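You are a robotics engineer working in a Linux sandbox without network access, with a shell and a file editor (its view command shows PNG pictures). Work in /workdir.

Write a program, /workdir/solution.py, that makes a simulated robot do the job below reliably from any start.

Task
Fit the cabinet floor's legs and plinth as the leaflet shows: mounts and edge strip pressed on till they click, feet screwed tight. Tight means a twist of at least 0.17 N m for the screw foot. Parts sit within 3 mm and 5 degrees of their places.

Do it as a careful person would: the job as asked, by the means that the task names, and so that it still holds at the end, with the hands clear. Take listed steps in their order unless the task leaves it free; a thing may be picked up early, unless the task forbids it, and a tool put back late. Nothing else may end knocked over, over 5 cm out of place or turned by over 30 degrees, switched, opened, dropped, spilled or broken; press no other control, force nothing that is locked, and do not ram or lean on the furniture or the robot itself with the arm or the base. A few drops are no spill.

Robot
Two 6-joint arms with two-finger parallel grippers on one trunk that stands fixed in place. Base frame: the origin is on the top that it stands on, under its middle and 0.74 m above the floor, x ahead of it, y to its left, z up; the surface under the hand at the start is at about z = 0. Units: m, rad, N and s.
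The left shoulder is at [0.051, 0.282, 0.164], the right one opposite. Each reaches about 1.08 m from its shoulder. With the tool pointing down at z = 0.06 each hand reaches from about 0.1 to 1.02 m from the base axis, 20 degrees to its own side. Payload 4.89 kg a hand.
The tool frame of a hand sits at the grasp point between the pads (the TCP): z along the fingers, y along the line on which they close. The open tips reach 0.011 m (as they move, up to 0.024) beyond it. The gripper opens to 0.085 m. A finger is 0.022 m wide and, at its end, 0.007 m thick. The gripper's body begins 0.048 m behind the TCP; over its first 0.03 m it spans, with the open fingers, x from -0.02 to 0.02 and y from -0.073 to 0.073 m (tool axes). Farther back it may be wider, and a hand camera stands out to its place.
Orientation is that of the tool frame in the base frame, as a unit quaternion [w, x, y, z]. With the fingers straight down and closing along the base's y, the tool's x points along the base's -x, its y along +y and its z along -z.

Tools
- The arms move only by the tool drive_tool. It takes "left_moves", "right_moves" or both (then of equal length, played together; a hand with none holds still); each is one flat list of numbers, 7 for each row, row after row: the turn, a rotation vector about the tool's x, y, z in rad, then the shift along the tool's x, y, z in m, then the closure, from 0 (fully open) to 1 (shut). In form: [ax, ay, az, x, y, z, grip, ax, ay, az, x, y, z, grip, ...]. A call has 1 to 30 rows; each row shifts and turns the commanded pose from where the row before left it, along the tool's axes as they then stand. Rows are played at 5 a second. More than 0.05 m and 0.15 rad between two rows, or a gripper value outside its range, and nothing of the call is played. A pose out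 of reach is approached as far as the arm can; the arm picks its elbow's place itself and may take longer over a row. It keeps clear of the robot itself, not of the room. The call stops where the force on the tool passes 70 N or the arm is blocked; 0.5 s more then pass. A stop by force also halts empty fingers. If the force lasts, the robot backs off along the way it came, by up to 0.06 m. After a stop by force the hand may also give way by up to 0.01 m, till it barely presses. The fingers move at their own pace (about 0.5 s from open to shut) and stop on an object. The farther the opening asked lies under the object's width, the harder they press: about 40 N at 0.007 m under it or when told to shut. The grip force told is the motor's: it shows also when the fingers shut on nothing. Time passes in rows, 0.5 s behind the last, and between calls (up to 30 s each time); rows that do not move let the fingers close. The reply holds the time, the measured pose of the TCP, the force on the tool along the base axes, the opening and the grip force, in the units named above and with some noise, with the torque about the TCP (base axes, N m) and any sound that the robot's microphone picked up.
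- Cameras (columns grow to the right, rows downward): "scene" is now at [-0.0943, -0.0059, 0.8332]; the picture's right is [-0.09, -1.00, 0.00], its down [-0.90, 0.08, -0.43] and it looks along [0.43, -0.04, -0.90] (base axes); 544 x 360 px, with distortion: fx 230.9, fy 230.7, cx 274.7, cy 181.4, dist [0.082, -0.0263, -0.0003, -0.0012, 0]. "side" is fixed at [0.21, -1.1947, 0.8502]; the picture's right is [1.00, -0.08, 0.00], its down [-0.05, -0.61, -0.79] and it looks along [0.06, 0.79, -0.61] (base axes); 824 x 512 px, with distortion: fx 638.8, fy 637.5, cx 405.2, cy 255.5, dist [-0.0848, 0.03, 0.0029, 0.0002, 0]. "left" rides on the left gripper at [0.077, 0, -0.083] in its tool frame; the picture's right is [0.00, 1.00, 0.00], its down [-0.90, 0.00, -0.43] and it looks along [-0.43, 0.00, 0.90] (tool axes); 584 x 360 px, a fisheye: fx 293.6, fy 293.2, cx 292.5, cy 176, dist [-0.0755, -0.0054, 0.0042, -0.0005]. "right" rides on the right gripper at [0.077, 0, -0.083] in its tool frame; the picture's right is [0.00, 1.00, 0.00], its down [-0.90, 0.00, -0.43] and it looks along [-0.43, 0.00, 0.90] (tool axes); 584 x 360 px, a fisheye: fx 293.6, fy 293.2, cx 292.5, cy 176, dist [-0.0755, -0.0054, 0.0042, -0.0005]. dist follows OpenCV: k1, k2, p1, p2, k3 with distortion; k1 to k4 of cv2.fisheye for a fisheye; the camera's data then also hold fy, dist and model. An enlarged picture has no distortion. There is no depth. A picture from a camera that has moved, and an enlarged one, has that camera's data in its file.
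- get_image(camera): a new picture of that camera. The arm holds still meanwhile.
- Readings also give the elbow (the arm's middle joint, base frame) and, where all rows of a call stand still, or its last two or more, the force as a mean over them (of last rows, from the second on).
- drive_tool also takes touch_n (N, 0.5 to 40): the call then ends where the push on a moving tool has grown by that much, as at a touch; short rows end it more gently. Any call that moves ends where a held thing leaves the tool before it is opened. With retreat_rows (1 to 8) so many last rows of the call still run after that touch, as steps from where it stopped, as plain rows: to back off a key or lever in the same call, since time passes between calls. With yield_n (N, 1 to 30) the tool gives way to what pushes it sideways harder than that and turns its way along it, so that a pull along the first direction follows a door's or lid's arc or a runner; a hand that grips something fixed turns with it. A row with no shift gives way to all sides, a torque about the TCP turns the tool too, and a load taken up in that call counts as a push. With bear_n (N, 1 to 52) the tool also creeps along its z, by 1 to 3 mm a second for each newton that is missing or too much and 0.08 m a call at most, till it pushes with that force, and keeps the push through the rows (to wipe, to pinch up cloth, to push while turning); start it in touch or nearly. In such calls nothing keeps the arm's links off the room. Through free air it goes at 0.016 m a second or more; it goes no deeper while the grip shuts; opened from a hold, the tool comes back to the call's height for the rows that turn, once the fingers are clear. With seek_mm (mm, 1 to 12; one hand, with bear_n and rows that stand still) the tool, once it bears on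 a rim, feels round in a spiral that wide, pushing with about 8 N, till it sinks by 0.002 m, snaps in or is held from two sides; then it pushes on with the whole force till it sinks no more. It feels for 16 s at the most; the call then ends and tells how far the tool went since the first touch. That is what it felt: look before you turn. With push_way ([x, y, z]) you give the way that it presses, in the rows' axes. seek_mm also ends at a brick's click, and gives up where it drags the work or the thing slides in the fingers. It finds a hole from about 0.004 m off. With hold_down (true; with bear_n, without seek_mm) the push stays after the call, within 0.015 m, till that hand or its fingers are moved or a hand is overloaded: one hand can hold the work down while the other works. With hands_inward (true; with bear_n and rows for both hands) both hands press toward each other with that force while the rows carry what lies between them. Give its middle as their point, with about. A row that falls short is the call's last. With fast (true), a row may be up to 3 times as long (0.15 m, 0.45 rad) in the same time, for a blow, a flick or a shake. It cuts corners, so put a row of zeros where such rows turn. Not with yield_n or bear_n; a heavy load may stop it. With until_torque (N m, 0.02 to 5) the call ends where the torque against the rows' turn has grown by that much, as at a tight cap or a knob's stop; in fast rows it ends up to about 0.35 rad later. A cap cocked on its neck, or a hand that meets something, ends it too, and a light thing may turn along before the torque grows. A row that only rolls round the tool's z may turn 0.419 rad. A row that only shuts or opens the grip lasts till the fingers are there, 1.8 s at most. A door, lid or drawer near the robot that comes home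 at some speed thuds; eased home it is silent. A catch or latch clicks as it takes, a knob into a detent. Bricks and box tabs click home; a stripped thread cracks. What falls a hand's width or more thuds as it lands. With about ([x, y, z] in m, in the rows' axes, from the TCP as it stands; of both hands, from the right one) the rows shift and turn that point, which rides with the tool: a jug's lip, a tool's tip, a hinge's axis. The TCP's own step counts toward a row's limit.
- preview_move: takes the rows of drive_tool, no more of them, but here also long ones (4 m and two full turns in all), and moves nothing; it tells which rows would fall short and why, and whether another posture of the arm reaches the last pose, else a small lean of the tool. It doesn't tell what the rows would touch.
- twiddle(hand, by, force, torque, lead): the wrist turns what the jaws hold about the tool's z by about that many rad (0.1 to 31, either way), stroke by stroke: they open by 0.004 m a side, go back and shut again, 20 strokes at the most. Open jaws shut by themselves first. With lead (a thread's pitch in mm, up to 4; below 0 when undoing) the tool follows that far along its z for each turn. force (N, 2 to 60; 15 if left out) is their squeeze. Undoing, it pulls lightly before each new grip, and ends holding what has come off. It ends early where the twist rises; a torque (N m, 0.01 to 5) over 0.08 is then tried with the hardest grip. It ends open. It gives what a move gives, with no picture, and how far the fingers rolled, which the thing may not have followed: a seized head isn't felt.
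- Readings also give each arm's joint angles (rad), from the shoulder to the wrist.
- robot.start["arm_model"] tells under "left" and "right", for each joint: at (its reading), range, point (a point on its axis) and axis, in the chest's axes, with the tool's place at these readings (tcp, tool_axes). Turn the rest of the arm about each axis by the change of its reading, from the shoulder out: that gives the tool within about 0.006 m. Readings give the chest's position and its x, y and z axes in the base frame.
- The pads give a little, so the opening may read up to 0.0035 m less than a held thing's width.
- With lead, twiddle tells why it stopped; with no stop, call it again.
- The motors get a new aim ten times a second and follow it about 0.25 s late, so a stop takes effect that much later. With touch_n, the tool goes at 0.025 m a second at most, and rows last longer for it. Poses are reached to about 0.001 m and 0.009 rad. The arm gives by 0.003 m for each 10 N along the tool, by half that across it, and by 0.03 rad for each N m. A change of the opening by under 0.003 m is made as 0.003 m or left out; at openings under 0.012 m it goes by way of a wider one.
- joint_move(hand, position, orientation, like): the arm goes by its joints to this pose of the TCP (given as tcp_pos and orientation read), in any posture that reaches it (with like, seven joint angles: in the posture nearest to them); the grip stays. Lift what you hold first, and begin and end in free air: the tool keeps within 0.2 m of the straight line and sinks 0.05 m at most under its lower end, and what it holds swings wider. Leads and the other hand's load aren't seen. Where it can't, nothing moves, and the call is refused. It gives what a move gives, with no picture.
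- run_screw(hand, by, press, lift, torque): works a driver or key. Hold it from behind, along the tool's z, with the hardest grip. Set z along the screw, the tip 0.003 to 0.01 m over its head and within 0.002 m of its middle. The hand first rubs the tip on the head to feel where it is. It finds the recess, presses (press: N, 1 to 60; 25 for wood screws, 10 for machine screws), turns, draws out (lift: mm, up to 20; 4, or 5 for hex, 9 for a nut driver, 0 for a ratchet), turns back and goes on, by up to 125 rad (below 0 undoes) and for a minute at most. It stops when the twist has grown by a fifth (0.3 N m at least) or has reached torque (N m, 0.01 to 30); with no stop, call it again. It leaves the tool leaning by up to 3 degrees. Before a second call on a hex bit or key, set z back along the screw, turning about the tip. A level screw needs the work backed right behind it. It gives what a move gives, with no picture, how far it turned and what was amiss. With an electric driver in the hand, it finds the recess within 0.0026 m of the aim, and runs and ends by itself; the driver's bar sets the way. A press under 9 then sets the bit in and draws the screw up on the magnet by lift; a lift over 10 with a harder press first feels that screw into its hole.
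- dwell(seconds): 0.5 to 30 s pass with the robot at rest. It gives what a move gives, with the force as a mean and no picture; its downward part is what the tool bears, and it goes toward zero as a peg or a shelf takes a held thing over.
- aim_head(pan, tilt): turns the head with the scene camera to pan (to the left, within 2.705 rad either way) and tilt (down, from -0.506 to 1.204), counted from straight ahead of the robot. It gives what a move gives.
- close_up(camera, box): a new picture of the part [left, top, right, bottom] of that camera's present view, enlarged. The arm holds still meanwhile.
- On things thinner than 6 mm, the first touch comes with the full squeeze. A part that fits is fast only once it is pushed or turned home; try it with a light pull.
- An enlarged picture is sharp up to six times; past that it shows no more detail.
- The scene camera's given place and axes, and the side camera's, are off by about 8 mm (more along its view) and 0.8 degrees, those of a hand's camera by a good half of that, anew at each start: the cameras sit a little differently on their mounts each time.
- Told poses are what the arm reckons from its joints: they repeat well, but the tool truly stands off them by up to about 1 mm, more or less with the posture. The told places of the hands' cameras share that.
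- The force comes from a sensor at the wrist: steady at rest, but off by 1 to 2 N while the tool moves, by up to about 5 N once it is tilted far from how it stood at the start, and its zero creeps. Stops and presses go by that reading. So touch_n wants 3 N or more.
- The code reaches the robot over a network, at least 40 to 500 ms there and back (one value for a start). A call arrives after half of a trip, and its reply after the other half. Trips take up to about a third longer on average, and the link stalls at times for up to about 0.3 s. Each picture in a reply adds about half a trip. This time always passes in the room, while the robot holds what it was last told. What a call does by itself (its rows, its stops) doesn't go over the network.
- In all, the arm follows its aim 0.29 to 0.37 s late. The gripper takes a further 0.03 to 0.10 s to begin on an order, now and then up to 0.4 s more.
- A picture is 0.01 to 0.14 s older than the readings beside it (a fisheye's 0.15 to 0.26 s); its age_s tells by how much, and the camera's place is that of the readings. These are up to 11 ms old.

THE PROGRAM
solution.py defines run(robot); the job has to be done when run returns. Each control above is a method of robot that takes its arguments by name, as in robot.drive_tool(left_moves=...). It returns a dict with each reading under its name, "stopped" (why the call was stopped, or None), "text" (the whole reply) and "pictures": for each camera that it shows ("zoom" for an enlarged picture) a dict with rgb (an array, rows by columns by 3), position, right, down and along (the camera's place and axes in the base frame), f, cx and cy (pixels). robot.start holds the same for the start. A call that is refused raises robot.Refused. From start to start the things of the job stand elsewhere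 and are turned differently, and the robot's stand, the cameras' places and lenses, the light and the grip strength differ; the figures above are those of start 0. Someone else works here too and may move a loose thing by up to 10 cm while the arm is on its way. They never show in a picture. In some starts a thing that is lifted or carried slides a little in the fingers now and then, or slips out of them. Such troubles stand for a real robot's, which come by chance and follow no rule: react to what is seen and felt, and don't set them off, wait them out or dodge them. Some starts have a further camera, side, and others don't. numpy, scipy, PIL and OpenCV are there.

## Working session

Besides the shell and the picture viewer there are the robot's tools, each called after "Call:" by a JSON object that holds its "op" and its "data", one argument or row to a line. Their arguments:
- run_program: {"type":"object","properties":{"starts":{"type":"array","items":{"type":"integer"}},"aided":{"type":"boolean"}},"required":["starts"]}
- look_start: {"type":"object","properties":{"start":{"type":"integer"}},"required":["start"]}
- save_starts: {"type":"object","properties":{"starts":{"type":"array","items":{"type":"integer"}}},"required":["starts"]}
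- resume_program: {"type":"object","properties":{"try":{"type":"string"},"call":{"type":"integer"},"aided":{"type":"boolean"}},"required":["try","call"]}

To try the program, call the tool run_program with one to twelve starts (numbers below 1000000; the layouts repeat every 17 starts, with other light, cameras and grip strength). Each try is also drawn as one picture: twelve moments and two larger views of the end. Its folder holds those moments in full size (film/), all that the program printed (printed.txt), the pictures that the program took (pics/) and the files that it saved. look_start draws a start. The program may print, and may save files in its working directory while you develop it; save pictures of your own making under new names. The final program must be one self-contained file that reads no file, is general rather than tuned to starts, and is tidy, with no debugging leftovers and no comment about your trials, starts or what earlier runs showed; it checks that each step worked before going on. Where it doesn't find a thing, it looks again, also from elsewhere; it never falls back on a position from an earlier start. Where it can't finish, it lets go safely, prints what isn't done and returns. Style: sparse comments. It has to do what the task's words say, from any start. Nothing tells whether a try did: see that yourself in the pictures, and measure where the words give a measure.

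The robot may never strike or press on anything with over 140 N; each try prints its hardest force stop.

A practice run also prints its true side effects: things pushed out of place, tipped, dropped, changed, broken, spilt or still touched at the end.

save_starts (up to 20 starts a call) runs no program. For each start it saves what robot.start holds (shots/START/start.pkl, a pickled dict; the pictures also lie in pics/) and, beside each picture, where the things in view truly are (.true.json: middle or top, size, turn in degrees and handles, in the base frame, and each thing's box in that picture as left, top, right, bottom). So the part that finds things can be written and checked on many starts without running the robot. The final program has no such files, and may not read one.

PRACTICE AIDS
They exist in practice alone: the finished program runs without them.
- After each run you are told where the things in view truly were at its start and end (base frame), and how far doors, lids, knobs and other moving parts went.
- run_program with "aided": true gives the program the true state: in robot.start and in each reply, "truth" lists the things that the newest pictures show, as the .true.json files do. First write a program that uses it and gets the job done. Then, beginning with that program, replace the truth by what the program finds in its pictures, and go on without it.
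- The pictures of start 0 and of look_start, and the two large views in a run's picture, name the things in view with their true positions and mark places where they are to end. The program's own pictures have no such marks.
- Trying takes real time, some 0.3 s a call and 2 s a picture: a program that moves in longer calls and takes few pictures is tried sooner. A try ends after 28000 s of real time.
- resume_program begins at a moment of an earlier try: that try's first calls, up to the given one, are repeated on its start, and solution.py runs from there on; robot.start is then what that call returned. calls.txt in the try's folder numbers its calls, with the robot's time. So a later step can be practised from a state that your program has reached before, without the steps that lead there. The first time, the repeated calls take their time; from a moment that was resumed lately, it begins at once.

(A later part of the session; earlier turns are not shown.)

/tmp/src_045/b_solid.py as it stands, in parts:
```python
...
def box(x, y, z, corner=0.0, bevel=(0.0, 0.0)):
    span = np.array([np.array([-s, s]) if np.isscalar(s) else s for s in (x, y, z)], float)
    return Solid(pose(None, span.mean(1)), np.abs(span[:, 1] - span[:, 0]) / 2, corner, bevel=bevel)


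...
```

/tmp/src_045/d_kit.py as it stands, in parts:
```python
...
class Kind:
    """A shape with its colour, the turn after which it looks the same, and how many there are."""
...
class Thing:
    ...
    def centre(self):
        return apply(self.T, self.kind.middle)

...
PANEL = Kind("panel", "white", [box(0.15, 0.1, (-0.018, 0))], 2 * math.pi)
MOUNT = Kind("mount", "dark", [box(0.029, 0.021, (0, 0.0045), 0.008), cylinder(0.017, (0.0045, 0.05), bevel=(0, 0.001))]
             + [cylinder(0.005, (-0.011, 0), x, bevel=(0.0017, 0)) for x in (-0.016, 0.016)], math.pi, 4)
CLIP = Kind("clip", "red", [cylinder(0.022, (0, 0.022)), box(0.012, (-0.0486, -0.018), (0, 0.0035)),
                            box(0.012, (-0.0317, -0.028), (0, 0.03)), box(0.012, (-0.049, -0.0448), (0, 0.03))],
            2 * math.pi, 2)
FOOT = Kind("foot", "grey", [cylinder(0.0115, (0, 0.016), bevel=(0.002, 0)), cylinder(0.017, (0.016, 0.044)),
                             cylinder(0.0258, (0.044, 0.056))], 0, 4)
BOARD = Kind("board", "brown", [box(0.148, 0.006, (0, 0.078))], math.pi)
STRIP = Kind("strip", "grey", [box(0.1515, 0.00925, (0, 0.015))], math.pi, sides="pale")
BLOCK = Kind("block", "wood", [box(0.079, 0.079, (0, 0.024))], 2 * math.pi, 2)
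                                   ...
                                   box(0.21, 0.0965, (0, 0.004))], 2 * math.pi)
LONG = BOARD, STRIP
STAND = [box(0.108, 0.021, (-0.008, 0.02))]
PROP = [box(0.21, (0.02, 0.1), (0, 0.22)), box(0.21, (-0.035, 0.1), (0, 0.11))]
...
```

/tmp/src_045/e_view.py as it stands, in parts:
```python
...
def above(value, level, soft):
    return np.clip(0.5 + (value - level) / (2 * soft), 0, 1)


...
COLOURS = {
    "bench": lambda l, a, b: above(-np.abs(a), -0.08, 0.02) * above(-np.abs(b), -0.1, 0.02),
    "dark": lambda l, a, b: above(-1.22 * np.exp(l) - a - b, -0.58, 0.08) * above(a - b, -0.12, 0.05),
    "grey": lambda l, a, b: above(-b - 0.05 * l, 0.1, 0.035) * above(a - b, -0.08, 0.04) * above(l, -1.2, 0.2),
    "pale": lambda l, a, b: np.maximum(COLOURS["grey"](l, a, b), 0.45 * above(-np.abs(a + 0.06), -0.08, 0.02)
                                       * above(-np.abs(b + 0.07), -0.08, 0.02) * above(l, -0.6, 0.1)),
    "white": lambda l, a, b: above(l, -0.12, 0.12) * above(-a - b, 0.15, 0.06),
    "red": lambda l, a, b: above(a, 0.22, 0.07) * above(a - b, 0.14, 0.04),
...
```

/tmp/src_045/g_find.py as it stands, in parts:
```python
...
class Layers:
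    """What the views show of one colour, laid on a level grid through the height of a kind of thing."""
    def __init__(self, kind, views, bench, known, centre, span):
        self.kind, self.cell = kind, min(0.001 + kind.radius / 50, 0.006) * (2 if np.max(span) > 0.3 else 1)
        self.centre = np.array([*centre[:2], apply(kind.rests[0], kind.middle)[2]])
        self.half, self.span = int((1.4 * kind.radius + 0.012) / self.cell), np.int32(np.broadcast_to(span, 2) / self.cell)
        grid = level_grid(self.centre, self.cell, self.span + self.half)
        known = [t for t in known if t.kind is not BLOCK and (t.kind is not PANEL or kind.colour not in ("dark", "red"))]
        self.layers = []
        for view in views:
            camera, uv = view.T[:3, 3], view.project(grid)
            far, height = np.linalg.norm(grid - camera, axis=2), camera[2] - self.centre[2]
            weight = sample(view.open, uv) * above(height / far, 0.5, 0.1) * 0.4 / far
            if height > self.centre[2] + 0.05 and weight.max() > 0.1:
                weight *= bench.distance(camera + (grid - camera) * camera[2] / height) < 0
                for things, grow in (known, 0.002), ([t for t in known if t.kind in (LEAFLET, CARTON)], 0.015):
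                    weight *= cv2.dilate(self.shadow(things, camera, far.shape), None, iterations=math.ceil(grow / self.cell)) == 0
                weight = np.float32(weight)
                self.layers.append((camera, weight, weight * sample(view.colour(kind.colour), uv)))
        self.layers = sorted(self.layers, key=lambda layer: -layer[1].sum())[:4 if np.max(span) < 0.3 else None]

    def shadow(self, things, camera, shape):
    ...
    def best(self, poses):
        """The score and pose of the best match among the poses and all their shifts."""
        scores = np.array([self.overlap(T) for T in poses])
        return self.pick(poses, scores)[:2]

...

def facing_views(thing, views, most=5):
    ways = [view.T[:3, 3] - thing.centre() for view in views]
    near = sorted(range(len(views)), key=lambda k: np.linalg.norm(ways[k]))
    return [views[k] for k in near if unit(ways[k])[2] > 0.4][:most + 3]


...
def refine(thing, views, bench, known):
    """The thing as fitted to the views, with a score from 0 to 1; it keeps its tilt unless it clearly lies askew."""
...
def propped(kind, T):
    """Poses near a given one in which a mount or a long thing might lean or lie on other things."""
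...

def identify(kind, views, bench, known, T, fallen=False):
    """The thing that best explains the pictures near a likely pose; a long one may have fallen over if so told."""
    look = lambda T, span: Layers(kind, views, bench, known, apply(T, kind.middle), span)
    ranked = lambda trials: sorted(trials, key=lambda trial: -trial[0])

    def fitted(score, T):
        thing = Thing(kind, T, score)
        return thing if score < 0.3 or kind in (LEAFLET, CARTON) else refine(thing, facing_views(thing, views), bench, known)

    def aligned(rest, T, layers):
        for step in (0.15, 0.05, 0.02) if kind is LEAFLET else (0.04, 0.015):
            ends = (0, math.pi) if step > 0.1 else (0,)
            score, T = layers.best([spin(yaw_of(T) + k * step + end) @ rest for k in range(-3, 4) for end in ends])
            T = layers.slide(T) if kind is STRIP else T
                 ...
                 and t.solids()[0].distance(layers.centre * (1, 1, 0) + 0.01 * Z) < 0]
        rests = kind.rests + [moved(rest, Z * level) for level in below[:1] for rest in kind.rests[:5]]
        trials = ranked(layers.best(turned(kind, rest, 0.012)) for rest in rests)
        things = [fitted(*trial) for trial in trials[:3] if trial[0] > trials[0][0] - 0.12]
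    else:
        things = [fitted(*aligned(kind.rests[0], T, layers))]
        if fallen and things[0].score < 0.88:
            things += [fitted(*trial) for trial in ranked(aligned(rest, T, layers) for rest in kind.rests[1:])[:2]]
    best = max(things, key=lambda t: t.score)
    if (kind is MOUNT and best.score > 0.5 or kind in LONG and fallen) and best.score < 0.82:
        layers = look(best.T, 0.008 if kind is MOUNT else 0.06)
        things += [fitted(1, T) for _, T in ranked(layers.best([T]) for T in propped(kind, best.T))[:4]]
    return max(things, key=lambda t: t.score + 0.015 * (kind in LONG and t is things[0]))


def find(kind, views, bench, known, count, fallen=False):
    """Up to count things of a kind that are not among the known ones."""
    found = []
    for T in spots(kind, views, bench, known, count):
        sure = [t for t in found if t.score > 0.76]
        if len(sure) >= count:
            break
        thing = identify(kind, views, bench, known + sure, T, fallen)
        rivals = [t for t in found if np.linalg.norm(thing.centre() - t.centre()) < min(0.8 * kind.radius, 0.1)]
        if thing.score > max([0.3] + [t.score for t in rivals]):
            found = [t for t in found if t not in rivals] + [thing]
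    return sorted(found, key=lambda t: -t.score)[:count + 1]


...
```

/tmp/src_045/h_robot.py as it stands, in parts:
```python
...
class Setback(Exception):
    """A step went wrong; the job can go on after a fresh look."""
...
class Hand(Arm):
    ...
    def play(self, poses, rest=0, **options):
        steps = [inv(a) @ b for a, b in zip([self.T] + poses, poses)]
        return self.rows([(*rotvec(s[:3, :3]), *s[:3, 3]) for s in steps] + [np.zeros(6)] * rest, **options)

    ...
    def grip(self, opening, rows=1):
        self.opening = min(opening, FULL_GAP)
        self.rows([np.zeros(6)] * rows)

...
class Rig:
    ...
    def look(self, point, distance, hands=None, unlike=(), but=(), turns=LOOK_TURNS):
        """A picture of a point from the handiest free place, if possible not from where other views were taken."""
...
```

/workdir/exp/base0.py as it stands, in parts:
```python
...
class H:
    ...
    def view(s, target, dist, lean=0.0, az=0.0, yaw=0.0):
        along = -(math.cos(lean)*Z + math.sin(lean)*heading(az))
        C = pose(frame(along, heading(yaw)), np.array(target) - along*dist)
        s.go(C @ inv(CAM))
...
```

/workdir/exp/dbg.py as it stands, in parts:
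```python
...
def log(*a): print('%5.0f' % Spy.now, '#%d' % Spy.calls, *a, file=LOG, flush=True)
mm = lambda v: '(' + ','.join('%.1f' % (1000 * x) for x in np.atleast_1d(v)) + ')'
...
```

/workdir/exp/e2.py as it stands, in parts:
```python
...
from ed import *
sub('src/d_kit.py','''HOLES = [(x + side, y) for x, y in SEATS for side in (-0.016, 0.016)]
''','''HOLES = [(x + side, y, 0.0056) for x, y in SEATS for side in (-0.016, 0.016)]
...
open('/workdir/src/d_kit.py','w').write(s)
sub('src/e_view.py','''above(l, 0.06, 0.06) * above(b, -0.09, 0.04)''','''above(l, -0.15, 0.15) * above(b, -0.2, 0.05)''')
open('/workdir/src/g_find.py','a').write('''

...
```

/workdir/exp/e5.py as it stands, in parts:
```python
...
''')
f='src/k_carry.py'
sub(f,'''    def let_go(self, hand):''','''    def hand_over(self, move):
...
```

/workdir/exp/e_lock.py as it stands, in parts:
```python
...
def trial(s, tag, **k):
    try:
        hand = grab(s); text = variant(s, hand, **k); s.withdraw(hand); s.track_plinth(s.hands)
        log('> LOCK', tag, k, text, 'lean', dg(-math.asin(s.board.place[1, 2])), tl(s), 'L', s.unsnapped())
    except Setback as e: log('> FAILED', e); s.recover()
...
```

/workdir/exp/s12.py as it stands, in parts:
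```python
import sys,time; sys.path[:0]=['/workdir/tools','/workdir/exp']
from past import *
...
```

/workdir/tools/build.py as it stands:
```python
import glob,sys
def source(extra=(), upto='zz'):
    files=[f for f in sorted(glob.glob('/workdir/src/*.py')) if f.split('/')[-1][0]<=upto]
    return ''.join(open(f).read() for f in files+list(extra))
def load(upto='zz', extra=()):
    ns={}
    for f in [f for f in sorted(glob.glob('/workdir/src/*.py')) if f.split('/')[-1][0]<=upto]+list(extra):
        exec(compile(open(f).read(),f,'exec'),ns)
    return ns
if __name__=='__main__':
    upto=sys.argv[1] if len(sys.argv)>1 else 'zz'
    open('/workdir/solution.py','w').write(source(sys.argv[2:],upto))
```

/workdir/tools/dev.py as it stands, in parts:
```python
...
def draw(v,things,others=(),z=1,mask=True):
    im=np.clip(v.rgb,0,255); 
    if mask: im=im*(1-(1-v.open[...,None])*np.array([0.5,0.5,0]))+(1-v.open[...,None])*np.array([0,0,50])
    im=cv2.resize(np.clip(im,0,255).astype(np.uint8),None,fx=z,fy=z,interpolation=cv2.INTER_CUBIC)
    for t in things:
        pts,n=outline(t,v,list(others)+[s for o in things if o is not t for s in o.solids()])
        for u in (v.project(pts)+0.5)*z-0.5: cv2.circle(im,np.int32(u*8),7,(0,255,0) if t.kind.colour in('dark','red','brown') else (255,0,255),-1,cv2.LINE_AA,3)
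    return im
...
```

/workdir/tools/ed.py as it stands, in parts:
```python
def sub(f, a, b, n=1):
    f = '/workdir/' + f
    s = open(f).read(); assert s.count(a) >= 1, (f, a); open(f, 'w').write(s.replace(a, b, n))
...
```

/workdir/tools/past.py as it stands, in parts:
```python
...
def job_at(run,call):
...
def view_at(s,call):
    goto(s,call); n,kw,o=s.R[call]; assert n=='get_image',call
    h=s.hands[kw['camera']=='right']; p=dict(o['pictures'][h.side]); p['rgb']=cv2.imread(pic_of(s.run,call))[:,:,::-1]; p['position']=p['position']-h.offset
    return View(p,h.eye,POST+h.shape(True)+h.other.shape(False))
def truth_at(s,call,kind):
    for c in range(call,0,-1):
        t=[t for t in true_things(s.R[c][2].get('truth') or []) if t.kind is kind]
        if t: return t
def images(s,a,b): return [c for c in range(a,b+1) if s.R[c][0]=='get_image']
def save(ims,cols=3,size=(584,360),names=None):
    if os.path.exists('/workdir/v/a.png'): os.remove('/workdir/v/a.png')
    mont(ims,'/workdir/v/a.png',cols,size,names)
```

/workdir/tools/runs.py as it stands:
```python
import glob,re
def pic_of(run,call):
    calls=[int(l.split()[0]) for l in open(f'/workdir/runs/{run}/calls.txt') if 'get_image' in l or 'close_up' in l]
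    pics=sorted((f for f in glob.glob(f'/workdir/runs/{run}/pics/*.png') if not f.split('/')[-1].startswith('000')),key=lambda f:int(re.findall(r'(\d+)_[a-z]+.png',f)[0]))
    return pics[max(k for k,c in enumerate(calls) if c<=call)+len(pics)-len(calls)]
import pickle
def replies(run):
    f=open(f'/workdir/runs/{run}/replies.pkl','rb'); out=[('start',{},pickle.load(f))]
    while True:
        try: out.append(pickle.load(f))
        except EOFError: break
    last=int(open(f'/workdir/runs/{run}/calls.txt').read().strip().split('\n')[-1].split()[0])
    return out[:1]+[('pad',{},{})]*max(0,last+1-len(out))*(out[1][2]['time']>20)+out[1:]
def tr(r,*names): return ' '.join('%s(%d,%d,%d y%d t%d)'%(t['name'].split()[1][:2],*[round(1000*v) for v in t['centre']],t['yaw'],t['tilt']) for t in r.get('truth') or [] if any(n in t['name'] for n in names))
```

```bash
cd /workdir && cat > /tmp/e51.py <<'EOF'
import sys; sys.path[:0]=['/workdir/tools']
from ed import *
f='src/e_view.py'
sub(f,'''    "white": lambda''','''    "dull": lambda l, a, b: COLOURS["grey"](l, a, b) * above(-a - b - 0.2 * l, 0.345, 0.03),
    "white": lambda''')
f='src/g_find.py'
sub(f,'''        known = [t for t in known if t.kind is not BLOCK and (t.kind is not PANEL or kind.colour not in ("dark", "red"))]
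        self.layers = []
''','''        panel = [t for t in known if t.kind is PANEL and kind in PARTS]
        known = [t for t in known if t.kind is not BLOCK and t not in panel]
        known += [Thing(RIM, t.T) for t in panel if kind.colour in ("brown", "grey")]
        self.layers = []
''')
sub(f,'''                weight = np.float32(weight)
                self.layers.append((camera, weight, weight * view.shows(kind.colour, uv)))
''','''                shown = view.shows(kind.colour, uv)
                if kind.colour == "grey":
                    shown = np.where(self.shadow(panel, camera, far.shape), view.shows("dull", uv), shown)
                self.layers.append((camera, np.float32(weight), np.float32(weight * shown)))
''')
sub(f,'''    best = max(things, key=lambda t: t.score)
    if (kind is MOUNT and best.score > 0.5 or kind in LONG and fallen) and best.score < 0.82:
        layers = look(best.T, 0.008 if kind is MOUNT else 0.06)
        things += [fitted(1, T) for _, T in ranked(layers.best([T]) for T in propped(kind, best.T))[:4]]
    return max(things, key=lambda t: t.score + 0.015 * (kind in LONG and t is things[0]))
''','''    best = max(things, key=lambda t: t.score + 0.015 * (kind in LONG and t is things[0]))
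    return prop_up(best, views, bench, known) if kind is MOUNT and best.score > 0.5 else best
''')
sub(f,'''def identify(''','''def prop_up(thing, views, bench, known):
    """The thing, or one that leans or lies on something if that explains the pictures better."""
    kind, things = thing.kind, [thing]
    layers = Layers(kind, views, bench, known, thing.centre(), 0.008 if kind is MOUNT else 0.12)
    if thing.score < 0.82 and layers.layers:
        for _, T in ranked(layers.best([T]) for T in propped(kind, thing.T))[:4]:
            things.append(refine(Thing(kind, T), facing_views(Thing(kind, T), views), bench, known))
    return max(things, key=lambda t: t.score)


def identify(''')
sub(f,'''    ranked = lambda trials: sorted(trials, key=lambda trial: -trial[0])

''','''
''')
sub(f,'''def facing_views(''','''def ranked(trials):
    return sorted(trials, key=lambda trial: -trial[0])


def facing_views(''')
sub(f,'''    return sorted(found, key=lambda t: -t.score)[:count + 1]
''','''    found = sorted(found, key=lambda t: -t.score)[:count + 1]
    return [prop_up(t, views, bench, known) for t in found[:1]] + found[1:] if fallen and kind in LONG else found
''')
f='src/d_kit.py'
sub(f,'''LONG = BOARD, STRIP
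''','''RIM = Kind("rim", "brown", [box(0.15, (y, y), (-0.018, 0)) for y in (-0.1, 0.1)]
           + [box((x, x), 0.1, (-0.018, 0)) for x in (-0.15, 0.15)], math.pi)
LONG, PARTS = (BOARD, STRIP), (MOUNT, CLIP, FOOT, BOARD, STRIP)
''')
f='src/k_carry.py'
sub(f,'''                   key=lambda t: t.score)
        thing.doubted = False
''','''                   key=lambda t: t.score)
        seen, thing.doubted = prop_up(seen, views, self.top, known) if kind in LONG else seen, False
''')
EOF
python /tmp/e51.py && python tools/build.py zz exp/dbg.py && for r in 46 50; do OMP_NUM_THREADS=1 python exp/m2.py 041_start$r | tail -2; done; cat exp/s12.py; ls runs | tail -30
```

```text
pa96(330,150,11) bo86(340,360,46) le94(624,84,133) bl73(300,482,12) bl71(300,-182,11) mo88(254,440,43) mo88(146,175,19) mo86(437,-183,19) mo85(469,-246,19) st79(326,-57,7) cl86(48,-114,14) cl78(511,426,12) fo86(339,-298,27) fo81(145,523,26) fo81(406,524,27) fo79(345,-225,32) ca65(732,-385,30)
['   88 #37 survey pa88(330.2,150.2,11.2) bo71(340.2,360.9,46.1) le94(624,90,133.3) bl73(300.3,482.5,12.2) bl71(300.5,-182.8,12) mo88(255,440.5,43.1) mo88(146.7,175.9,19.3) mo86(437.8,-183.4,19.6) mo85(469.2,-246.4,19.4) st79(326.5,-57.5,7.2) cl86(48.7,-114.8,14.2) cl78(511.7,426,12.8) fo85(339.7,-298.8,27.2) fo82(406.2,524.5,27.3) fo81(145,523.7,27) fo80(345.4,-225.7,32.5) ca65(733,-385.4,30) [28.4s]\n']
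pa96(286,13,11) bo87(339,259,46) le95(618,66,133) bl93(299,-283,12) bl74(299,382,11) mo86(149,-184,27) mo85(260,177,21) mo82(505,-243,19) mo76(185,388,18) st82(275,-155,7) cl79(630,-239,13) fo87(344,425,33) fo84(255,-383,28) fo77(145,-266,28) fo77(203,504,27) ca66(730,-487,30)
['  155 #44 survey pa95(286.4,13.8,11.3) bo84(340,260.1,45.8) le95(612,60,133.3) bl89(299.5,-283.8,12.2) bl78(300.2,381.8,11.8) mo85(261,176.3,22.4) mo84(149,-184.7,27.4) mo83(506.1,-243.2,19.7) mo81(186.6,386,20.4) st82(275,-155.5,7.5) cl79(630.8,-239.4,13.4) fo86(344.5,425,32.3) fo79(202.1,502.5,27) fo77(145,-267.9,27.9) fo76(254.8,-384,29.2) ca66(730.5,-487.4,30) cl68(493.3,341.9,14.8) [51.0s]\n']
import sys,time; sys.path[:0]=['/workdir/tools','/workdir/exp']
from past import *
np.set_printoptions(precision=1,suppress=True,linewidth=170)
old=NS['refine']
def spyr(*a):
    t=old(*a); print('      %.2f'%t.score,t.T[:3,2],'%.1f'%(1000*t.bottom())); return t
NS['refine']=spyr
for run,cs,K in ('043_start44',(493,495,497),STRIP),('044_start44',(528,530,532),STRIP),('044_start44',(562,564,566),STRIP),('041_start52',(519,523,525),STRIP),('041_start52',(527,539,541),STRIP):
    s=job_at(run,cs[0]); V=[view_at(s,c) for c in cs]; t=truth_at(s,cs[-1],K)[0]; t0=time.time()
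    known=[k for k in s.things if k.kind is not K]
    x=identify(K,V,s.top,known,moved(t.T,(0.004,0.004,0)),True)
    print(run,cs,'true z',t.T[:3,2],'%.2f'%x.score,1000*(x.centre()-t.centre()),x.T[:3,2],'%.1fs'%(time.time()-t0))
    for r in STRIP.rests[:2]: print('   alone: %.2f'%old(Thing(STRIP,moved(spin(yaw_of(t.T))@r,t.centre()*(1,1,0))),V[:1],s.top,known).score)
037_start41
037_start42
037_start43
041_start44
041_start45
041_start46
041_start47
041_start48
041_start49
041_start50
041_start51
041_start52
041_start53
041_start54
041_start55
042_start44
043_start44
044_start44
045_start56
045_start57
045_start58
045_start59
045_start60
045_start61
045_start62
045_start63
045_start64
045_start65
045_start66
045_start67
```

```bash
cd /workdir && grep -E "SETBACK|XDROP|review|search|next_move|look" runs/045_start67/log.txt | sed -n '/XDROP board/,$p' | head -40 | cut -c1-150; cat > exp/s14.py <<'EOF'
import sys,time; sys.path[:0]=['/workdir/tools','/workdir/exp']
from past import *
np.set_printoptions(precision=2,suppress=True,linewidth=170)
s=job_at('045_start67',470); cs=images(s,472,500); print(cs)
V=[view_at(s,c) for c in cs]; t=truth_at(s,cs[-1],BOARD)[0]; print('true',1000*t.centre(),t.T[:3,2])
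known=[k for k in s.things if k.kind is not BOARD]
for n in 1,2,3,5,8:
    t0=time.time(); f=find(BOARD,V[:n],s.top,known,1,True)
    print(n,[('%.2f'%x.score,1000*(x.centre()-t.centre()),x.T[:3,2]) for x in f],'%.1fs'%(time.time()-t0))
save([draw(v,f[:1]) for v in V[:6]])
EOF
OMP_NUM_THREADS=1 python exp/s14.py
```

```text
 1096 #471 XDROP board (326.6,-6.3,212.4) 0.0032
 1096 #471 seat SETBACK dropped on purpose
 1098 #473 look (320.0,0.0,20.0) True 
 1101 #475 look (480.0,40.0,20.0) True 
 1118 #477 look (40.0,-160.0,20.0) True 
 1142 #479 look (454.5,21.5,82.1) True 
 1170 #481 look (521.6,24.3,49.6) True 
 1199 #483 look (329.8,23.4,39.9) True 
 1231 #485 look (542.5,19.5,48.0) True 
 1265 #487 look (560.0,240.0,20.0) True 
 1298 #489 look (640.0,-160.0,20.0) True 
 1331 #491 look (80.0,-320.0,20.0) True 
 1364 #493 look (0.0,80.0,20.0) True 
 1397 #495 look (120.0,560.0,20.0) True 
 1397 #495 search board True [319.8s]
 1431 #497 look (500.5,-279.9,7.5) True 
 1435 #499 look (500.5,-279.9,7.5) True 
 1439 #501 look (500.5,-279.9,7.5) True 
 1439 #501 review strip True err (-0.4,-0.3,-0.9) yaw 0.0 tilt 0.1/0 z [ 0. -0.  1.] [2.2s]
 1445 #503 look (533.2,19.5,48.8) True 
 1448 #505 look (533.2,19.5,48.8) True 
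 1453 #507 look (533.2,19.5,48.8) True 
 1453 #507 review board False err (205.2,-5.5,-9.2) yaw -0.8 tilt 28.3/27 z [0.1 0.5 0.9] [3.1s]
 1460 #509 look (480.0,0.0,20.0) True 
 1469 #511 look (360.0,120.0,20.0) True 
 1482 #513 look (640.0,320.0,20.0) True 
 1482 #513 look (560.0,120.0,20.0) False 
 1515 #515 look (160.0,-120.0,20.0) True 
 1542 #517 look (720.0,0.0,20.0) True 
 1572 #519 look (560.0,-120.0,20.0) True 
 1601 #521 look (120.0,320.0,20.0) True 
 1632 #523 look (40.0,-280.0,20.0) True 
 1632 #523 look (560.0,0.0,20.0) False 
 1632 #523 look (40.0,40.0,20.0) False 
 1666 #525 look (640.0,-520.0,20.0) True 
 1666 #525 search board False [266.8s]
 1698 #527 look (80.0,0.0,20.0) True 
 1728 #529 look (0.0,320.0,20.0) True 
 1728 #529 look (560.0,40.0,20.0) False 
 1728 #529 look (560.0,200.0,20.0) False 
[473, 475, 477, 479, 481, 483, 485, 487, 489, 491, 493, 495, 497, 499]
true [328.  25.  58.] [-0.01 -0.45  0.89]
1 [('0.81', array([  3.15,   3.03, -21.2 ]), array([0.01, 0.5 , 0.87]))] 1.2s
2 [('0.90', array([  5.56,   0.76, -20.4 ]), array([0.  , 0.49, 0.87]))] 0.8s
3 [('0.90', array([  6.2 ,   1.22, -19.9 ]), array([0.  , 0.49, 0.87]))] 1.2s
5 [('0.93', array([-0.34,  0.26, -1.54]), array([0.01, 0.45, 0.89]))] 1.9s
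8 [('0.93', array([-0.51,  0.28, -0.5 ]), array([0.01, 0.45, 0.89]))] 2.3s
```

```bash
cd /workdir && cat > exp/drop.py <<'EOF'


# development only: lets a foot, the board and the strip fall once on their way, to practise picking them up again
import random
FALLS = {}
_follow = Hand.follow
def follow(s, poses, rest=2):
    kind = s.load and s.load.kind
    if kind in (FOOT, BOARD, STRIP):
        rnd = random.Random(int(1e4 * FIRST['left_tcp_pos'][0] + 1e3 * FIRST['pictures']['left']['f']) + (kind is STRIP) + 2 * (kind is FOOT))
        left = FALLS.setdefault(kind, rnd.choice([4, 5, 6, 7, 8, 10, 12] if kind in LONG else [6, 10, 12, 14, 16, 18]) if kind is STRIP or rnd.random() < 0.7 else -1)
        if 0 < left <= len(poses):
            FALLS[kind] = -1; s.play(poses[:left]); shut = s.opening
            s.grip(s.gap + 0.006, 2); s.grip(shut, 2); log('XDROP', kind.name, mm(s.T[:3, 3]), s.gap)
            raise Setback('dropped on purpose')
        FALLS[kind] = left - len(poses)
    return _follow(s, poses, rest)
Hand.follow = follow
EOF
OMP_NUM_THREADS=1 python exp/smoke.py 3 | tail -1; python tools/build.py zz exp/dbg.py exp/drop.py
```

```text
m True 118/1s | m True 176/3s | m True 233/3s | m True 304/3s | c True 345/1s | c True 383/1s | f True 494/3s | f True 603/2s | f True 715/1s | f True 823/1s | b True 858/1s | s True 924/1s | end 930.0000000000417
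```

Call:
{"op": "run_program", "data": {
  "starts": [68,69,70,71,72,73,74,75],
  "aided": true
}}

```text
start 68: the program ran to its end; ended at 1320 s after 589 calls; force stops 0; side effects: none; picture: runs/046_start68/film.png
truly, at the start (base frame, m): cabinet floor panel middle [0.275, -0.049, 0.012], turned -8.0 degrees; plinth clip middle [0.429, 0.306, 0.015], turned -164.0 degrees; plinth clip middle [0.437, -0.383, 0.015], turned -164.0 degrees; plinth board middle [0.34, 0.16, 0.047], turned 0.0 degrees; leg mount middle [0.503, 0.247, 0.02], turned -124.0 degrees; screw foot middle [0.469, 0.4, 0.028], turned 24.0 degrees; leg mount middle [0.172, -0.38, 0.02], turned -93.0 degrees; screw foot middle [0.369, -0.521, 0.028], turned 119.0 degrees; leg mount middle [0.226, 0.416, 0.02], turned -164.0 degrees; screw foot middle [0.329, 0.388, 0.028], turned 80.0 degrees; leg mount middle [0.399, -0.238, 0.032], turned 7.0 degrees; screw foot middle [0.223, -0.479, 0.028], turned 49.0 degrees; plinth edge strip middle [0.272, -0.261, 0.008], turned -170.0 degrees; leaflet middle [0.638, -0.111, 0.133], turned -95.0 degrees; taped screw carton middle [0.71, -0.6, 0.03], turned -98.0 degrees
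truly, at the end (base frame, m): cabinet floor panel middle [0.275, -0.05, 0.012], turned -9.0 degrees; plinth clip middle [0.161, -0.101, 0.041], turned -8.0 degrees; plinth clip middle [0.368, -0.132, 0.041], turned -9.0 degrees; plinth board middle [0.261, -0.141, 0.069], turned -9.0 degrees; leg mount middle [0.386, -0.014, 0.041], turned 171.0 degrees; screw foot middle [0.386, -0.014, 0.083], turned -26.0 degrees; leg mount middle [0.163, -0.086, 0.041], turned 170.0 degrees; screw foot middle [0.163, -0.086, 0.083], turned -136.0 degrees; leg mount middle [0.179, 0.017, 0.041], turned 171.0 degrees; screw foot middle [0.371, -0.117, 0.083], turned 20.0 degrees; leg mount middle [0.371, -0.117, 0.041], turned 171.0 degrees; screw foot middle [0.179, 0.017, 0.083], turned -139.0 degrees; plinth edge strip middle [0.261, -0.141, 0.103], turned 171.0 degrees
Setback: dropped on purpose
Setback: dropped on purpose
Setback: the left arm was held up (stopped in row 5 (left hand): the held thing left the tool; the commanded pose is now the measured one)
All parts are fitted.

start 69: the program ran to its end; ended at 1403 s after 699 calls; force stops 0; side effects: none; picture: runs/046_start69/film.png
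truly, at the start (base frame, m): cabinet floor panel middle [0.228, -0.171, 0.012], turned -13.0 degrees; plinth clip middle [0.479, 0.163, 0.015], turned 53.0 degrees; plinth clip middle [0.513, -0.504, 0.015], turned -83.0 degrees; plinth board middle [0.34, 0.06, 0.047], turned 0.0 degrees; leg mount middle [0.344, 0.301, 0.02], turned 1.0 degrees; screw foot middle [0.108, 0.225, 0.028], turned 17.0 degrees; leg mount middle [0.298, -0.362, 0.02], turned 89.0 degrees; screw foot middle [0.192, -0.579, 0.028], turned 51.0 degrees; leg mount middle [0.444, 0.28, 0.02], turned -171.0 degrees; screw foot middle [0.196, 0.158, 0.028], turned 142.0 degrees; leg mount middle [0.195, -0.359, 0.02], turned -73.0 degrees; screw foot middle [0.343, -0.594, 0.028], turned 52.0 degrees; plinth edge strip middle [0.488, -0.268, 0.008], turned -92.0 degrees; leaflet middle [0.633, -0.103, 0.133], turned -89.0 degrees; taped screw carton middle [0.71, -0.7, 0.03], turned -98.0 degrees
truly, at the end (base frame, m): cabinet floor panel middle [0.229, -0.17, 0.012], turned -14.0 degrees; plinth clip middle [0.315, -0.26, 0.041], turned -14.0 degrees; plinth clip middle [0.111, -0.211, 0.041], turned -14.0 degrees; plinth board middle [0.207, -0.259, 0.069], turned 166.0 degrees; leg mount middle [0.319, -0.246, 0.041], turned -15.0 degrees; screw foot middle [0.319, -0.246, 0.083], turned -37.0 degrees; leg mount middle [0.139, -0.095, 0.041], turned -14.0 degrees; screw foot middle [0.115, -0.196, 0.083], turned 27.0 degrees; leg mount middle [0.343, -0.145, 0.041], turned -15.0 degrees; screw foot middle [0.139, -0.095, 0.083], turned 156.0 degrees; leg mount middle [0.115, -0.196, 0.041], turned -15.0 degrees; screw foot middle [0.343, -0.145, 0.083], turned 136.0 degrees;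 plinth edge strip middle [0.207, -0.26, 0.103], turned 166.0 degrees
Setback: a clip was not gripped well
Setback: dropped on purpose
Setback: dropped on purpose
Setback: dropped on purpose
All parts are fitted.

start 70: the program ran to its end; ended at 1233 s after 606 calls; force stops 0; side effects: none; picture: runs/046_start70/film.png
truly, at the start (base frame, m): cabinet floor panel middle [0.199, 0.16, 0.012], turned -84.0 degrees; plinth clip middle [0.546, 0.557, 0.015], turned 31.0 degrees; plinth clip middle [0.51, -0.227, 0.015], turned 22.0 degrees; plinth board middle [0.34, 0.36, 0.047], turned 0.0 degrees; leg mount middle [0.387, 0.245, 0.023], turned -96.0 degrees; screw foot middle [0.403, 0.472, 0.028], turned 117.0 degrees; leg mount middle [0.145, -0.176, 0.02], turned -82.0 degrees; screw foot middle [0.229, -0.292, 0.028], turned -164.0 degrees; leg mount middle [0.174, 0.549, 0.02], turned 49.0 degrees; screw foot middle [0.472, 0.297, 0.028], turned 107.0 degrees; leg mount middle [0.438, 0.102, 0.023], turned -3.0 degrees; screw foot middle [0.34, -0.335, 0.028], turned -26.0 degrees; plinth edge strip middle [0.351, -0.07, 0.008], turned -2.0 degrees; leaflet middle [0.629, 0.091, 0.133], turned -93.0 degrees
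truly, at the end (base frame, m): cabinet floor panel middle [0.276, 0.168, 0.012], turned -84.0 degrees; plinth clip middle [0.221, 0.056, 0.041], turned -84.0 degrees; plinth clip middle [0.198, 0.265, 0.041], turned -84.0 degrees; plinth board middle [0.185, 0.159, 0.069], turned -84.0 degrees; leg mount middle [0.316, 0.278, 0.041], turned -84.0 degrees; screw foot middle [0.339, 0.07, 0.083], turned 55.0 degrees; leg mount middle [0.236, 0.058, 0.041], turned -85.0 degrees; screw foot middle [0.213, 0.267, 0.083], turned 121.0 degrees; leg mount middle [0.213, 0.267, 0.041], turned 95.0 degrees; screw foot middle [0.236, 0.058, 0.083], turned 62.0 degrees; leg mount middle [0.339, 0.07, 0.041], turned -85.0 degrees; screw foot middle [0.316, 0.278, 0.083], turned 36.0 degrees; plinth edge strip middle [0.185, 0.159, 0.103], turned -84.0 degrees
Setback: a foot is not where it was
Setback: dropped on purpose
Setback: dropped on purpose
All parts are fitted.

start 71: the program ran to its end; ended at 1950 s after 681 calls; force stops 0; side effects: none; picture: runs/046_start71/film.png
truly, at the start (base frame, m): cabinet floor panel middle [0.33, -0.15, 0.012], turned -90.0 degrees; plinth clip middle [0.301, 0.325, 0.015], turned -139.0 degrees; plinth clip middle [0.465, -0.544, 0.015], turned 109.0 degrees; plinth board middle [0.34, 0.06, 0.047], turned 0.0 degrees; leg mount middle [0.51, 0.215, 0.02], turned 164.0 degrees; screw foot middle [0.158, 0.271, 0.028], turned 123.0 degrees; leg mount middle [0.204, -0.392, 0.02], turned 107.0 degrees; screw foot middle [0.192, -0.505, 0.028], turned 116.0 degrees; leg mount middle [0.172, 0.176, 0.02], turned 108.0 degrees; screw foot middle [0.421, 0.327, 0.028], turned 90.0 degrees; leg mount middle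 [0.504, -0.415, 0.02], turned 149.0 degrees; screw foot middle [0.31, -0.657, 0.028], turned 92.0 degrees; plinth edge strip middle [0.34, -0.359, 0.008], turned 0.0 degrees; leaflet middle [0.63, -0.078, 0.133], turned -93.0 degrees; taped screw carton middle [0.71, -0.7, 0.03], turned -98.0 degrees
truly, at the end (base frame, m): cabinet floor panel middle [0.329, -0.15, 0.012], turned -90.0 degrees; plinth clip middle [0.263, -0.255, 0.042], turned -90.0 degrees; plinth clip middle [0.262, -0.046, 0.042], turned -90.0 degrees; plinth board middle [0.235, -0.151, 0.067], turned 90.0 degrees; leg mount middle [0.38, -0.045, 0.041], turned 90.0 degrees; screw foot middle [0.381, -0.255, 0.083], turned 55.0 degrees; leg mount middle [0.381, -0.255, 0.041], turned 89.0 degrees; screw foot middle [0.277, -0.256, 0.083], turned -127.0 degrees; leg mount middle [0.276, -0.046, 0.041], turned 90.0 degrees; screw foot middle [0.38, -0.045, 0.083], turned 47.0 degrees; leg mount middle [0.277, -0.256, 0.041], turned -90.0 degrees; screw foot middle [0.276, -0.046, 0.083], turned -148.0 degrees; plinth edge strip middle [0.346, -0.259, 0.031], turned 68.0 degrees
Setback: dropped on purpose
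Setback: a foot was not gripped well
Setback: dropped on purpose
Setback: a strip was not found
Setback: a strip was not found
Setback: a strip was not found
Setback: a strip was not found
Setback: a strip was not found
Setback: a strip was not found
Setback: a strip was not found
Setback: a strip was not found
Setback: a strip was not found
Not done: a strip is not fitted

start 72: the program ran to its end; ended at 1405 s after 634 calls; force stops 0; side effects: none; picture: runs/046_start72/film.png
truly, at the start (base frame, m): cabinet floor panel middle [0.283, -0.095, 0.012], turned 176.0 degrees; plinth clip middle [0.353, 0.32, 0.015], turned 179.0 degrees; plinth clip middle [0.538, -0.479, 0.015], turned -8.0 degrees; plinth board middle [0.34, 0.06, 0.047], turned 0.0 degrees; leg mount middle [0.489, 0.206, 0.02], turned -104.0 degrees; screw foot middle [0.106, 0.146, 0.028], turned -12.0 degrees; leg mount middle [0.405, -0.342, 0.027], turned -82.0 degrees; screw foot middle [0.135, -0.27, 0.028], turned -79.0 degrees; leg mount middle [0.181, 0.134, 0.02], turned 89.0 degrees; screw foot middle [0.19, 0.318, 0.028], turned 68.0 degrees; leg mount middle [0.18, -0.546, 0.02], turned -177.0 degrees; screw foot middle [0.447, -0.624, 0.028], turned -65.0 degrees; plinth edge strip middle [0.32, -0.358, 0.008], turned -9.0 degrees; leaflet middle [0.625, -0.174, 0.133], turned -85.0 degrees; taped screw carton middle [0.71, -0.7, 0.03], turned -98.0 degrees
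truly, at the end (base frame, m): cabinet floor panel middle [0.283, -0.093, 0.012], turned 176.0 degrees; plinth clip middle [0.393, -0.033, 0.041], turned 176.0 degrees; plinth clip middle [0.183, -0.019, 0.041], turned 176.0 degrees; plinth board middle [0.289, -0.002, 0.069], turned -4.0 degrees; leg mount middle [0.392, -0.048, 0.041], turned 175.0 degrees; screw foot middle [0.392, -0.048, 0.083], turned -32.0 degrees; leg mount middle [0.182, -0.035, 0.041], turned -5.0 degrees; screw foot middle [0.182, -0.034, 0.083], turned -60.0 degrees; leg mount middle [0.385, -0.152, 0.041], turned 175.0 degrees; screw foot middle [0.175, -0.138, 0.083], turned -22.0 degrees; leg mount middle [0.175, -0.138, 0.041], turned -5.0 degrees; screw foot middle [0.385, -0.152, 0.083], turned 25.0 degrees; plinth edge strip middle [0.289, -0.001, 0.103], turned -4.0 degrees
Setback: a foot is not where it was
Setback: dropped on purpose
Setback: dropped on purpose
Setback: a board was not gripped well
Setback: dropped on purpose
All parts are fitted.

start 73: the program ran to its end; ended at 1107 s after 587 calls; force stops 0; side effects: none; picture: runs/046_start73/film.png
truly, at the start (base frame, m): cabinet floor panel middle [0.33, 0.05, 0.012], turned -90.0 degrees; plinth clip middle [0.514, 0.324, 0.015], turned -71.0 degrees; plinth clip middle [0.119, -0.241, 0.015], turned -26.0 degrees; plinth board middle [0.34, 0.26, 0.047], turned 0.0 degrees; leg mount middle [0.173, 0.315, 0.02], turned -17.0 degrees; screw foot middle [0.179, 0.501, 0.028], turned -106.0 degrees; leg mount middle [0.47, -0.216, 0.02], turned 149.0 degrees; screw foot middle [0.255, -0.325, 0.036], turned -90.0 degrees; leg mount middle [0.43, 0.443, 0.02], turned 128.0 degrees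; screw foot middle [0.137, 0.131, 0.028], turned 163.0 degrees; leg mount middle [0.071, -0.111, 0.02], turned -34.0 degrees; screw foot middle [0.432, -0.387, 0.028], turned 64.0 degrees; plinth edge strip middle [0.261, -0.147, 0.008], turned -5.0 degrees; leaflet middle [0.628, 0.011, 0.133], turned -92.0 degrees; taped screw carton middle [0.71, -0.5, 0.03], turned -98.0 degrees
truly, at the end (base frame, m): cabinet floor panel middle [0.33, 0.049, 0.012], turned -90.0 degrees; plinth clip middle [0.263, 0.155, 0.041], turned -90.0 degrees; plinth clip middle [0.263, -0.055, 0.041], turned -91.0 degrees; plinth board middle [0.238, 0.048, 0.069], turned 90.0 degrees; leg mount middle [0.278, 0.154, 0.041], turned -90.0 degrees; screw foot middle [0.278, 0.154, 0.083], turned -25.0 degrees; leg mount middle [0.382, -0.056, 0.041], turned -91.0 degrees; screw foot middle [0.382, 0.154, 0.083], turned -45.0 degrees; leg mount middle [0.382, 0.154, 0.041], turned -91.0 degrees; screw foot middle [0.382, -0.056, 0.083], turned 136.0 degrees; leg mount middle [0.278, -0.056, 0.041], turned -91.0 degrees; screw foot middle [0.278, -0.056, 0.083], turned 133.0 degrees; plinth edge strip middle [0.238, 0.048, 0.103], turned 90.0 degrees
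Setback: dropped on purpose
Setback: dropped on purpose
All parts are fitted.

start 74: the program ran to its end; ended at 782 s after 357 calls; force stops 0; side effects: none; picture: runs/046_start74/film.png
truly, at the start (base frame, m): cabinet floor panel middle [0.304, -0.064, 0.012], turned 91.0 degrees; plinth clip middle [0.546, 0.259, 0.015], turned 160.0 degrees; plinth clip middle [0.448, -0.534, 0.015], turned 84.0 degrees; plinth board middle [0.29, 0.11, 0.047], turned 0.0 degrees; leg mount middle [0.112, 0.286, 0.02], turned -47.0 degrees; screw foot middle [0.105, 0.188, 0.02], turned -83.0 degrees; leg mount middle [0.368, -0.282, 0.025], turned 102.0 degrees; screw foot middle [0.08, -0.548, 0.02], turned -100.0 degrees; leg mount middle [0.11, 0.082, 0.02], turned -165.0 degrees; screw foot middle [0.35, 0.299, 0.028], turned 17.0 degrees; leg mount middle [0.248, -0.324, 0.034], turned -102.0 degrees; screw foot middle [0.393, -0.393, 0.028], turned 103.0 degrees; plinth edge strip middle [0.29, -0.31, 0.008], turned 0.0 degrees; leaflet middle [0.601, -0.079, 0.133], turned -97.0 degrees; taped screw carton middle [0.66, -0.65, 0.03], turned -98.0 degrees
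truly, at the end (base frame, m): cabinet floor panel middle [0.304, -0.064, 0.012], turned 91.0 degrees; plinth clip middle [0.427, 0.143, 0.013], turned -77.0 degrees; plinth clip middle [0.368, 0.042, 0.041], turned 91.0 degrees; plinth board middle [0.29, 0.11, 0.047], turned 0.0 degrees; leg mount middle [0.354, 0.042, 0.041], turned 91.0 degrees; screw foot middle [0.105, 0.188, 0.02], turned -83.0 degrees; leg mount middle [0.358, -0.168, 0.041], turned -89.0 degrees; screw foot middle [0.08, -0.548, 0.02], turned -100.0 degrees; leg mount middle [0.25, 0.04, 0.041], turned -89.0 degrees; screw foot middle [0.35, 0.299, 0.028], turned 17.0 degrees; leg mount middle [0.254, -0.17, 0.041], turned -89.0 degrees; screw foot middle [0.393, -0.393, 0.028], turned 103.0 degrees; plinth edge strip middle [0.29, -0.309, 0.007], turned 0.0 degrees
Setback: the right arm found no free way
Setback: the left arm was held up (stopped in row 5 (left hand): the held thing left the tool; the commanded pose is now the measured one)
Setback: no way was found to move a clip
Setback: no way was found to move a clip
Setback: no way was found to move a clip
Setback: no way was found to move a clip
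Setback: no way was found to move a clip
Setback: no way was found to move a clip
Setback: no way was found to move a clip
Setback: no way was found to move a clip
Setback: no way was found to move a clip
Setback: no way was found to move a clip
Not done: a clip is not fitted; a foot is not fitted; a foot is not fitted; a foot is not fitted; a foot is not fitted; a board is not fitted; a strip is not fitted

start 75: the program ran to its end; ended at 2094 s after 1363 calls; force stops 0; side effects: none; picture: runs/046_start75/film.png
truly, at the start (base frame, m): cabinet floor panel middle [0.31, -0.109, 0.012], turned -170.0 degrees; plinth clip middle [0.545, 0.216, 0.015], turned 54.0 degrees; plinth clip middle [0.622, -0.477, 0.015], turned -73.0 degrees; plinth board middle [0.34, 0.06, 0.047], turned 0.0 degrees; leg mount middle [0.173, 0.253, 0.02], turned -129.0 degrees; screw foot middle [0.091, 0.105, 0.028], turned 98.0 degrees; leg mount middle [0.446, -0.578, 0.02], turned -4.0 degrees; screw foot middle [0.288, -0.288, 0.031], turned 1.0 degrees; leg mount middle [0.414, 0.138, 0.02], turned -144.0 degrees; screw foot middle [0.294, 0.341, 0.028], turned -86.0 degrees; leg mount middle [0.218, -0.387, 0.027], turned -53.0 degrees; screw foot middle [0.366, -0.595, 0.028], turned 65.0 degrees; plinth edge strip middle [0.34, -0.36, 0.008], turned 0.0 degrees; leaflet middle [0.634, -0.212, 0.133], turned -93.0 degrees; taped screw carton middle [0.71, -0.7, 0.03], turned -98.0 degrees
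truly, at the end (base frame, m): cabinet floor panel middle [0.308, -0.109, 0.012], turned -171.0 degrees; plinth clip middle [0.195, -0.059, 0.041], turned -172.0 degrees; plinth clip middle [0.402, -0.026, 0.041], turned -171.0 degrees; plinth board middle [0.293, -0.019, 0.069], turned 9.0 degrees; leg mount middle [0.197, -0.074, 0.041], turned -172.0 degrees; screw foot middle [0.213, -0.177, 0.083], turned 110.0 degrees; leg mount middle [0.404, -0.041, 0.041], turned 8.0 degrees; screw foot middle [0.404, -0.041, 0.083], turned 102.0 degrees; leg mount middle [0.42, -0.144, 0.041], turned -172.0 degrees; screw foot middle [0.197, -0.074, 0.083], turned -100.0 degrees; leg mount middle [0.213, -0.177, 0.041], turned -172.0 degrees; screw foot middle [0.42, -0.144, 0.083], turned 141.0 degrees; plinth edge strip middle [0.293, -0.019, 0.103], turned -171.0 degrees
Setback: the right arm was held up (stopped in row 6 (right hand): the held thing left the tool; the commanded pose is now the measured one)
Setback: a mount was not gripped well
Setback: a mount was not gripped well
Setback: the mount has shifted too far in the fingers
Setback: the left arm was held up (stopped in row 5 (left hand): the held thing left the tool; the commanded pose is now the measured one)
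Setback: no way was found to move a clip
Setback: dropped on purpose
Setback: dropped on purpose
All parts are fitted.
```

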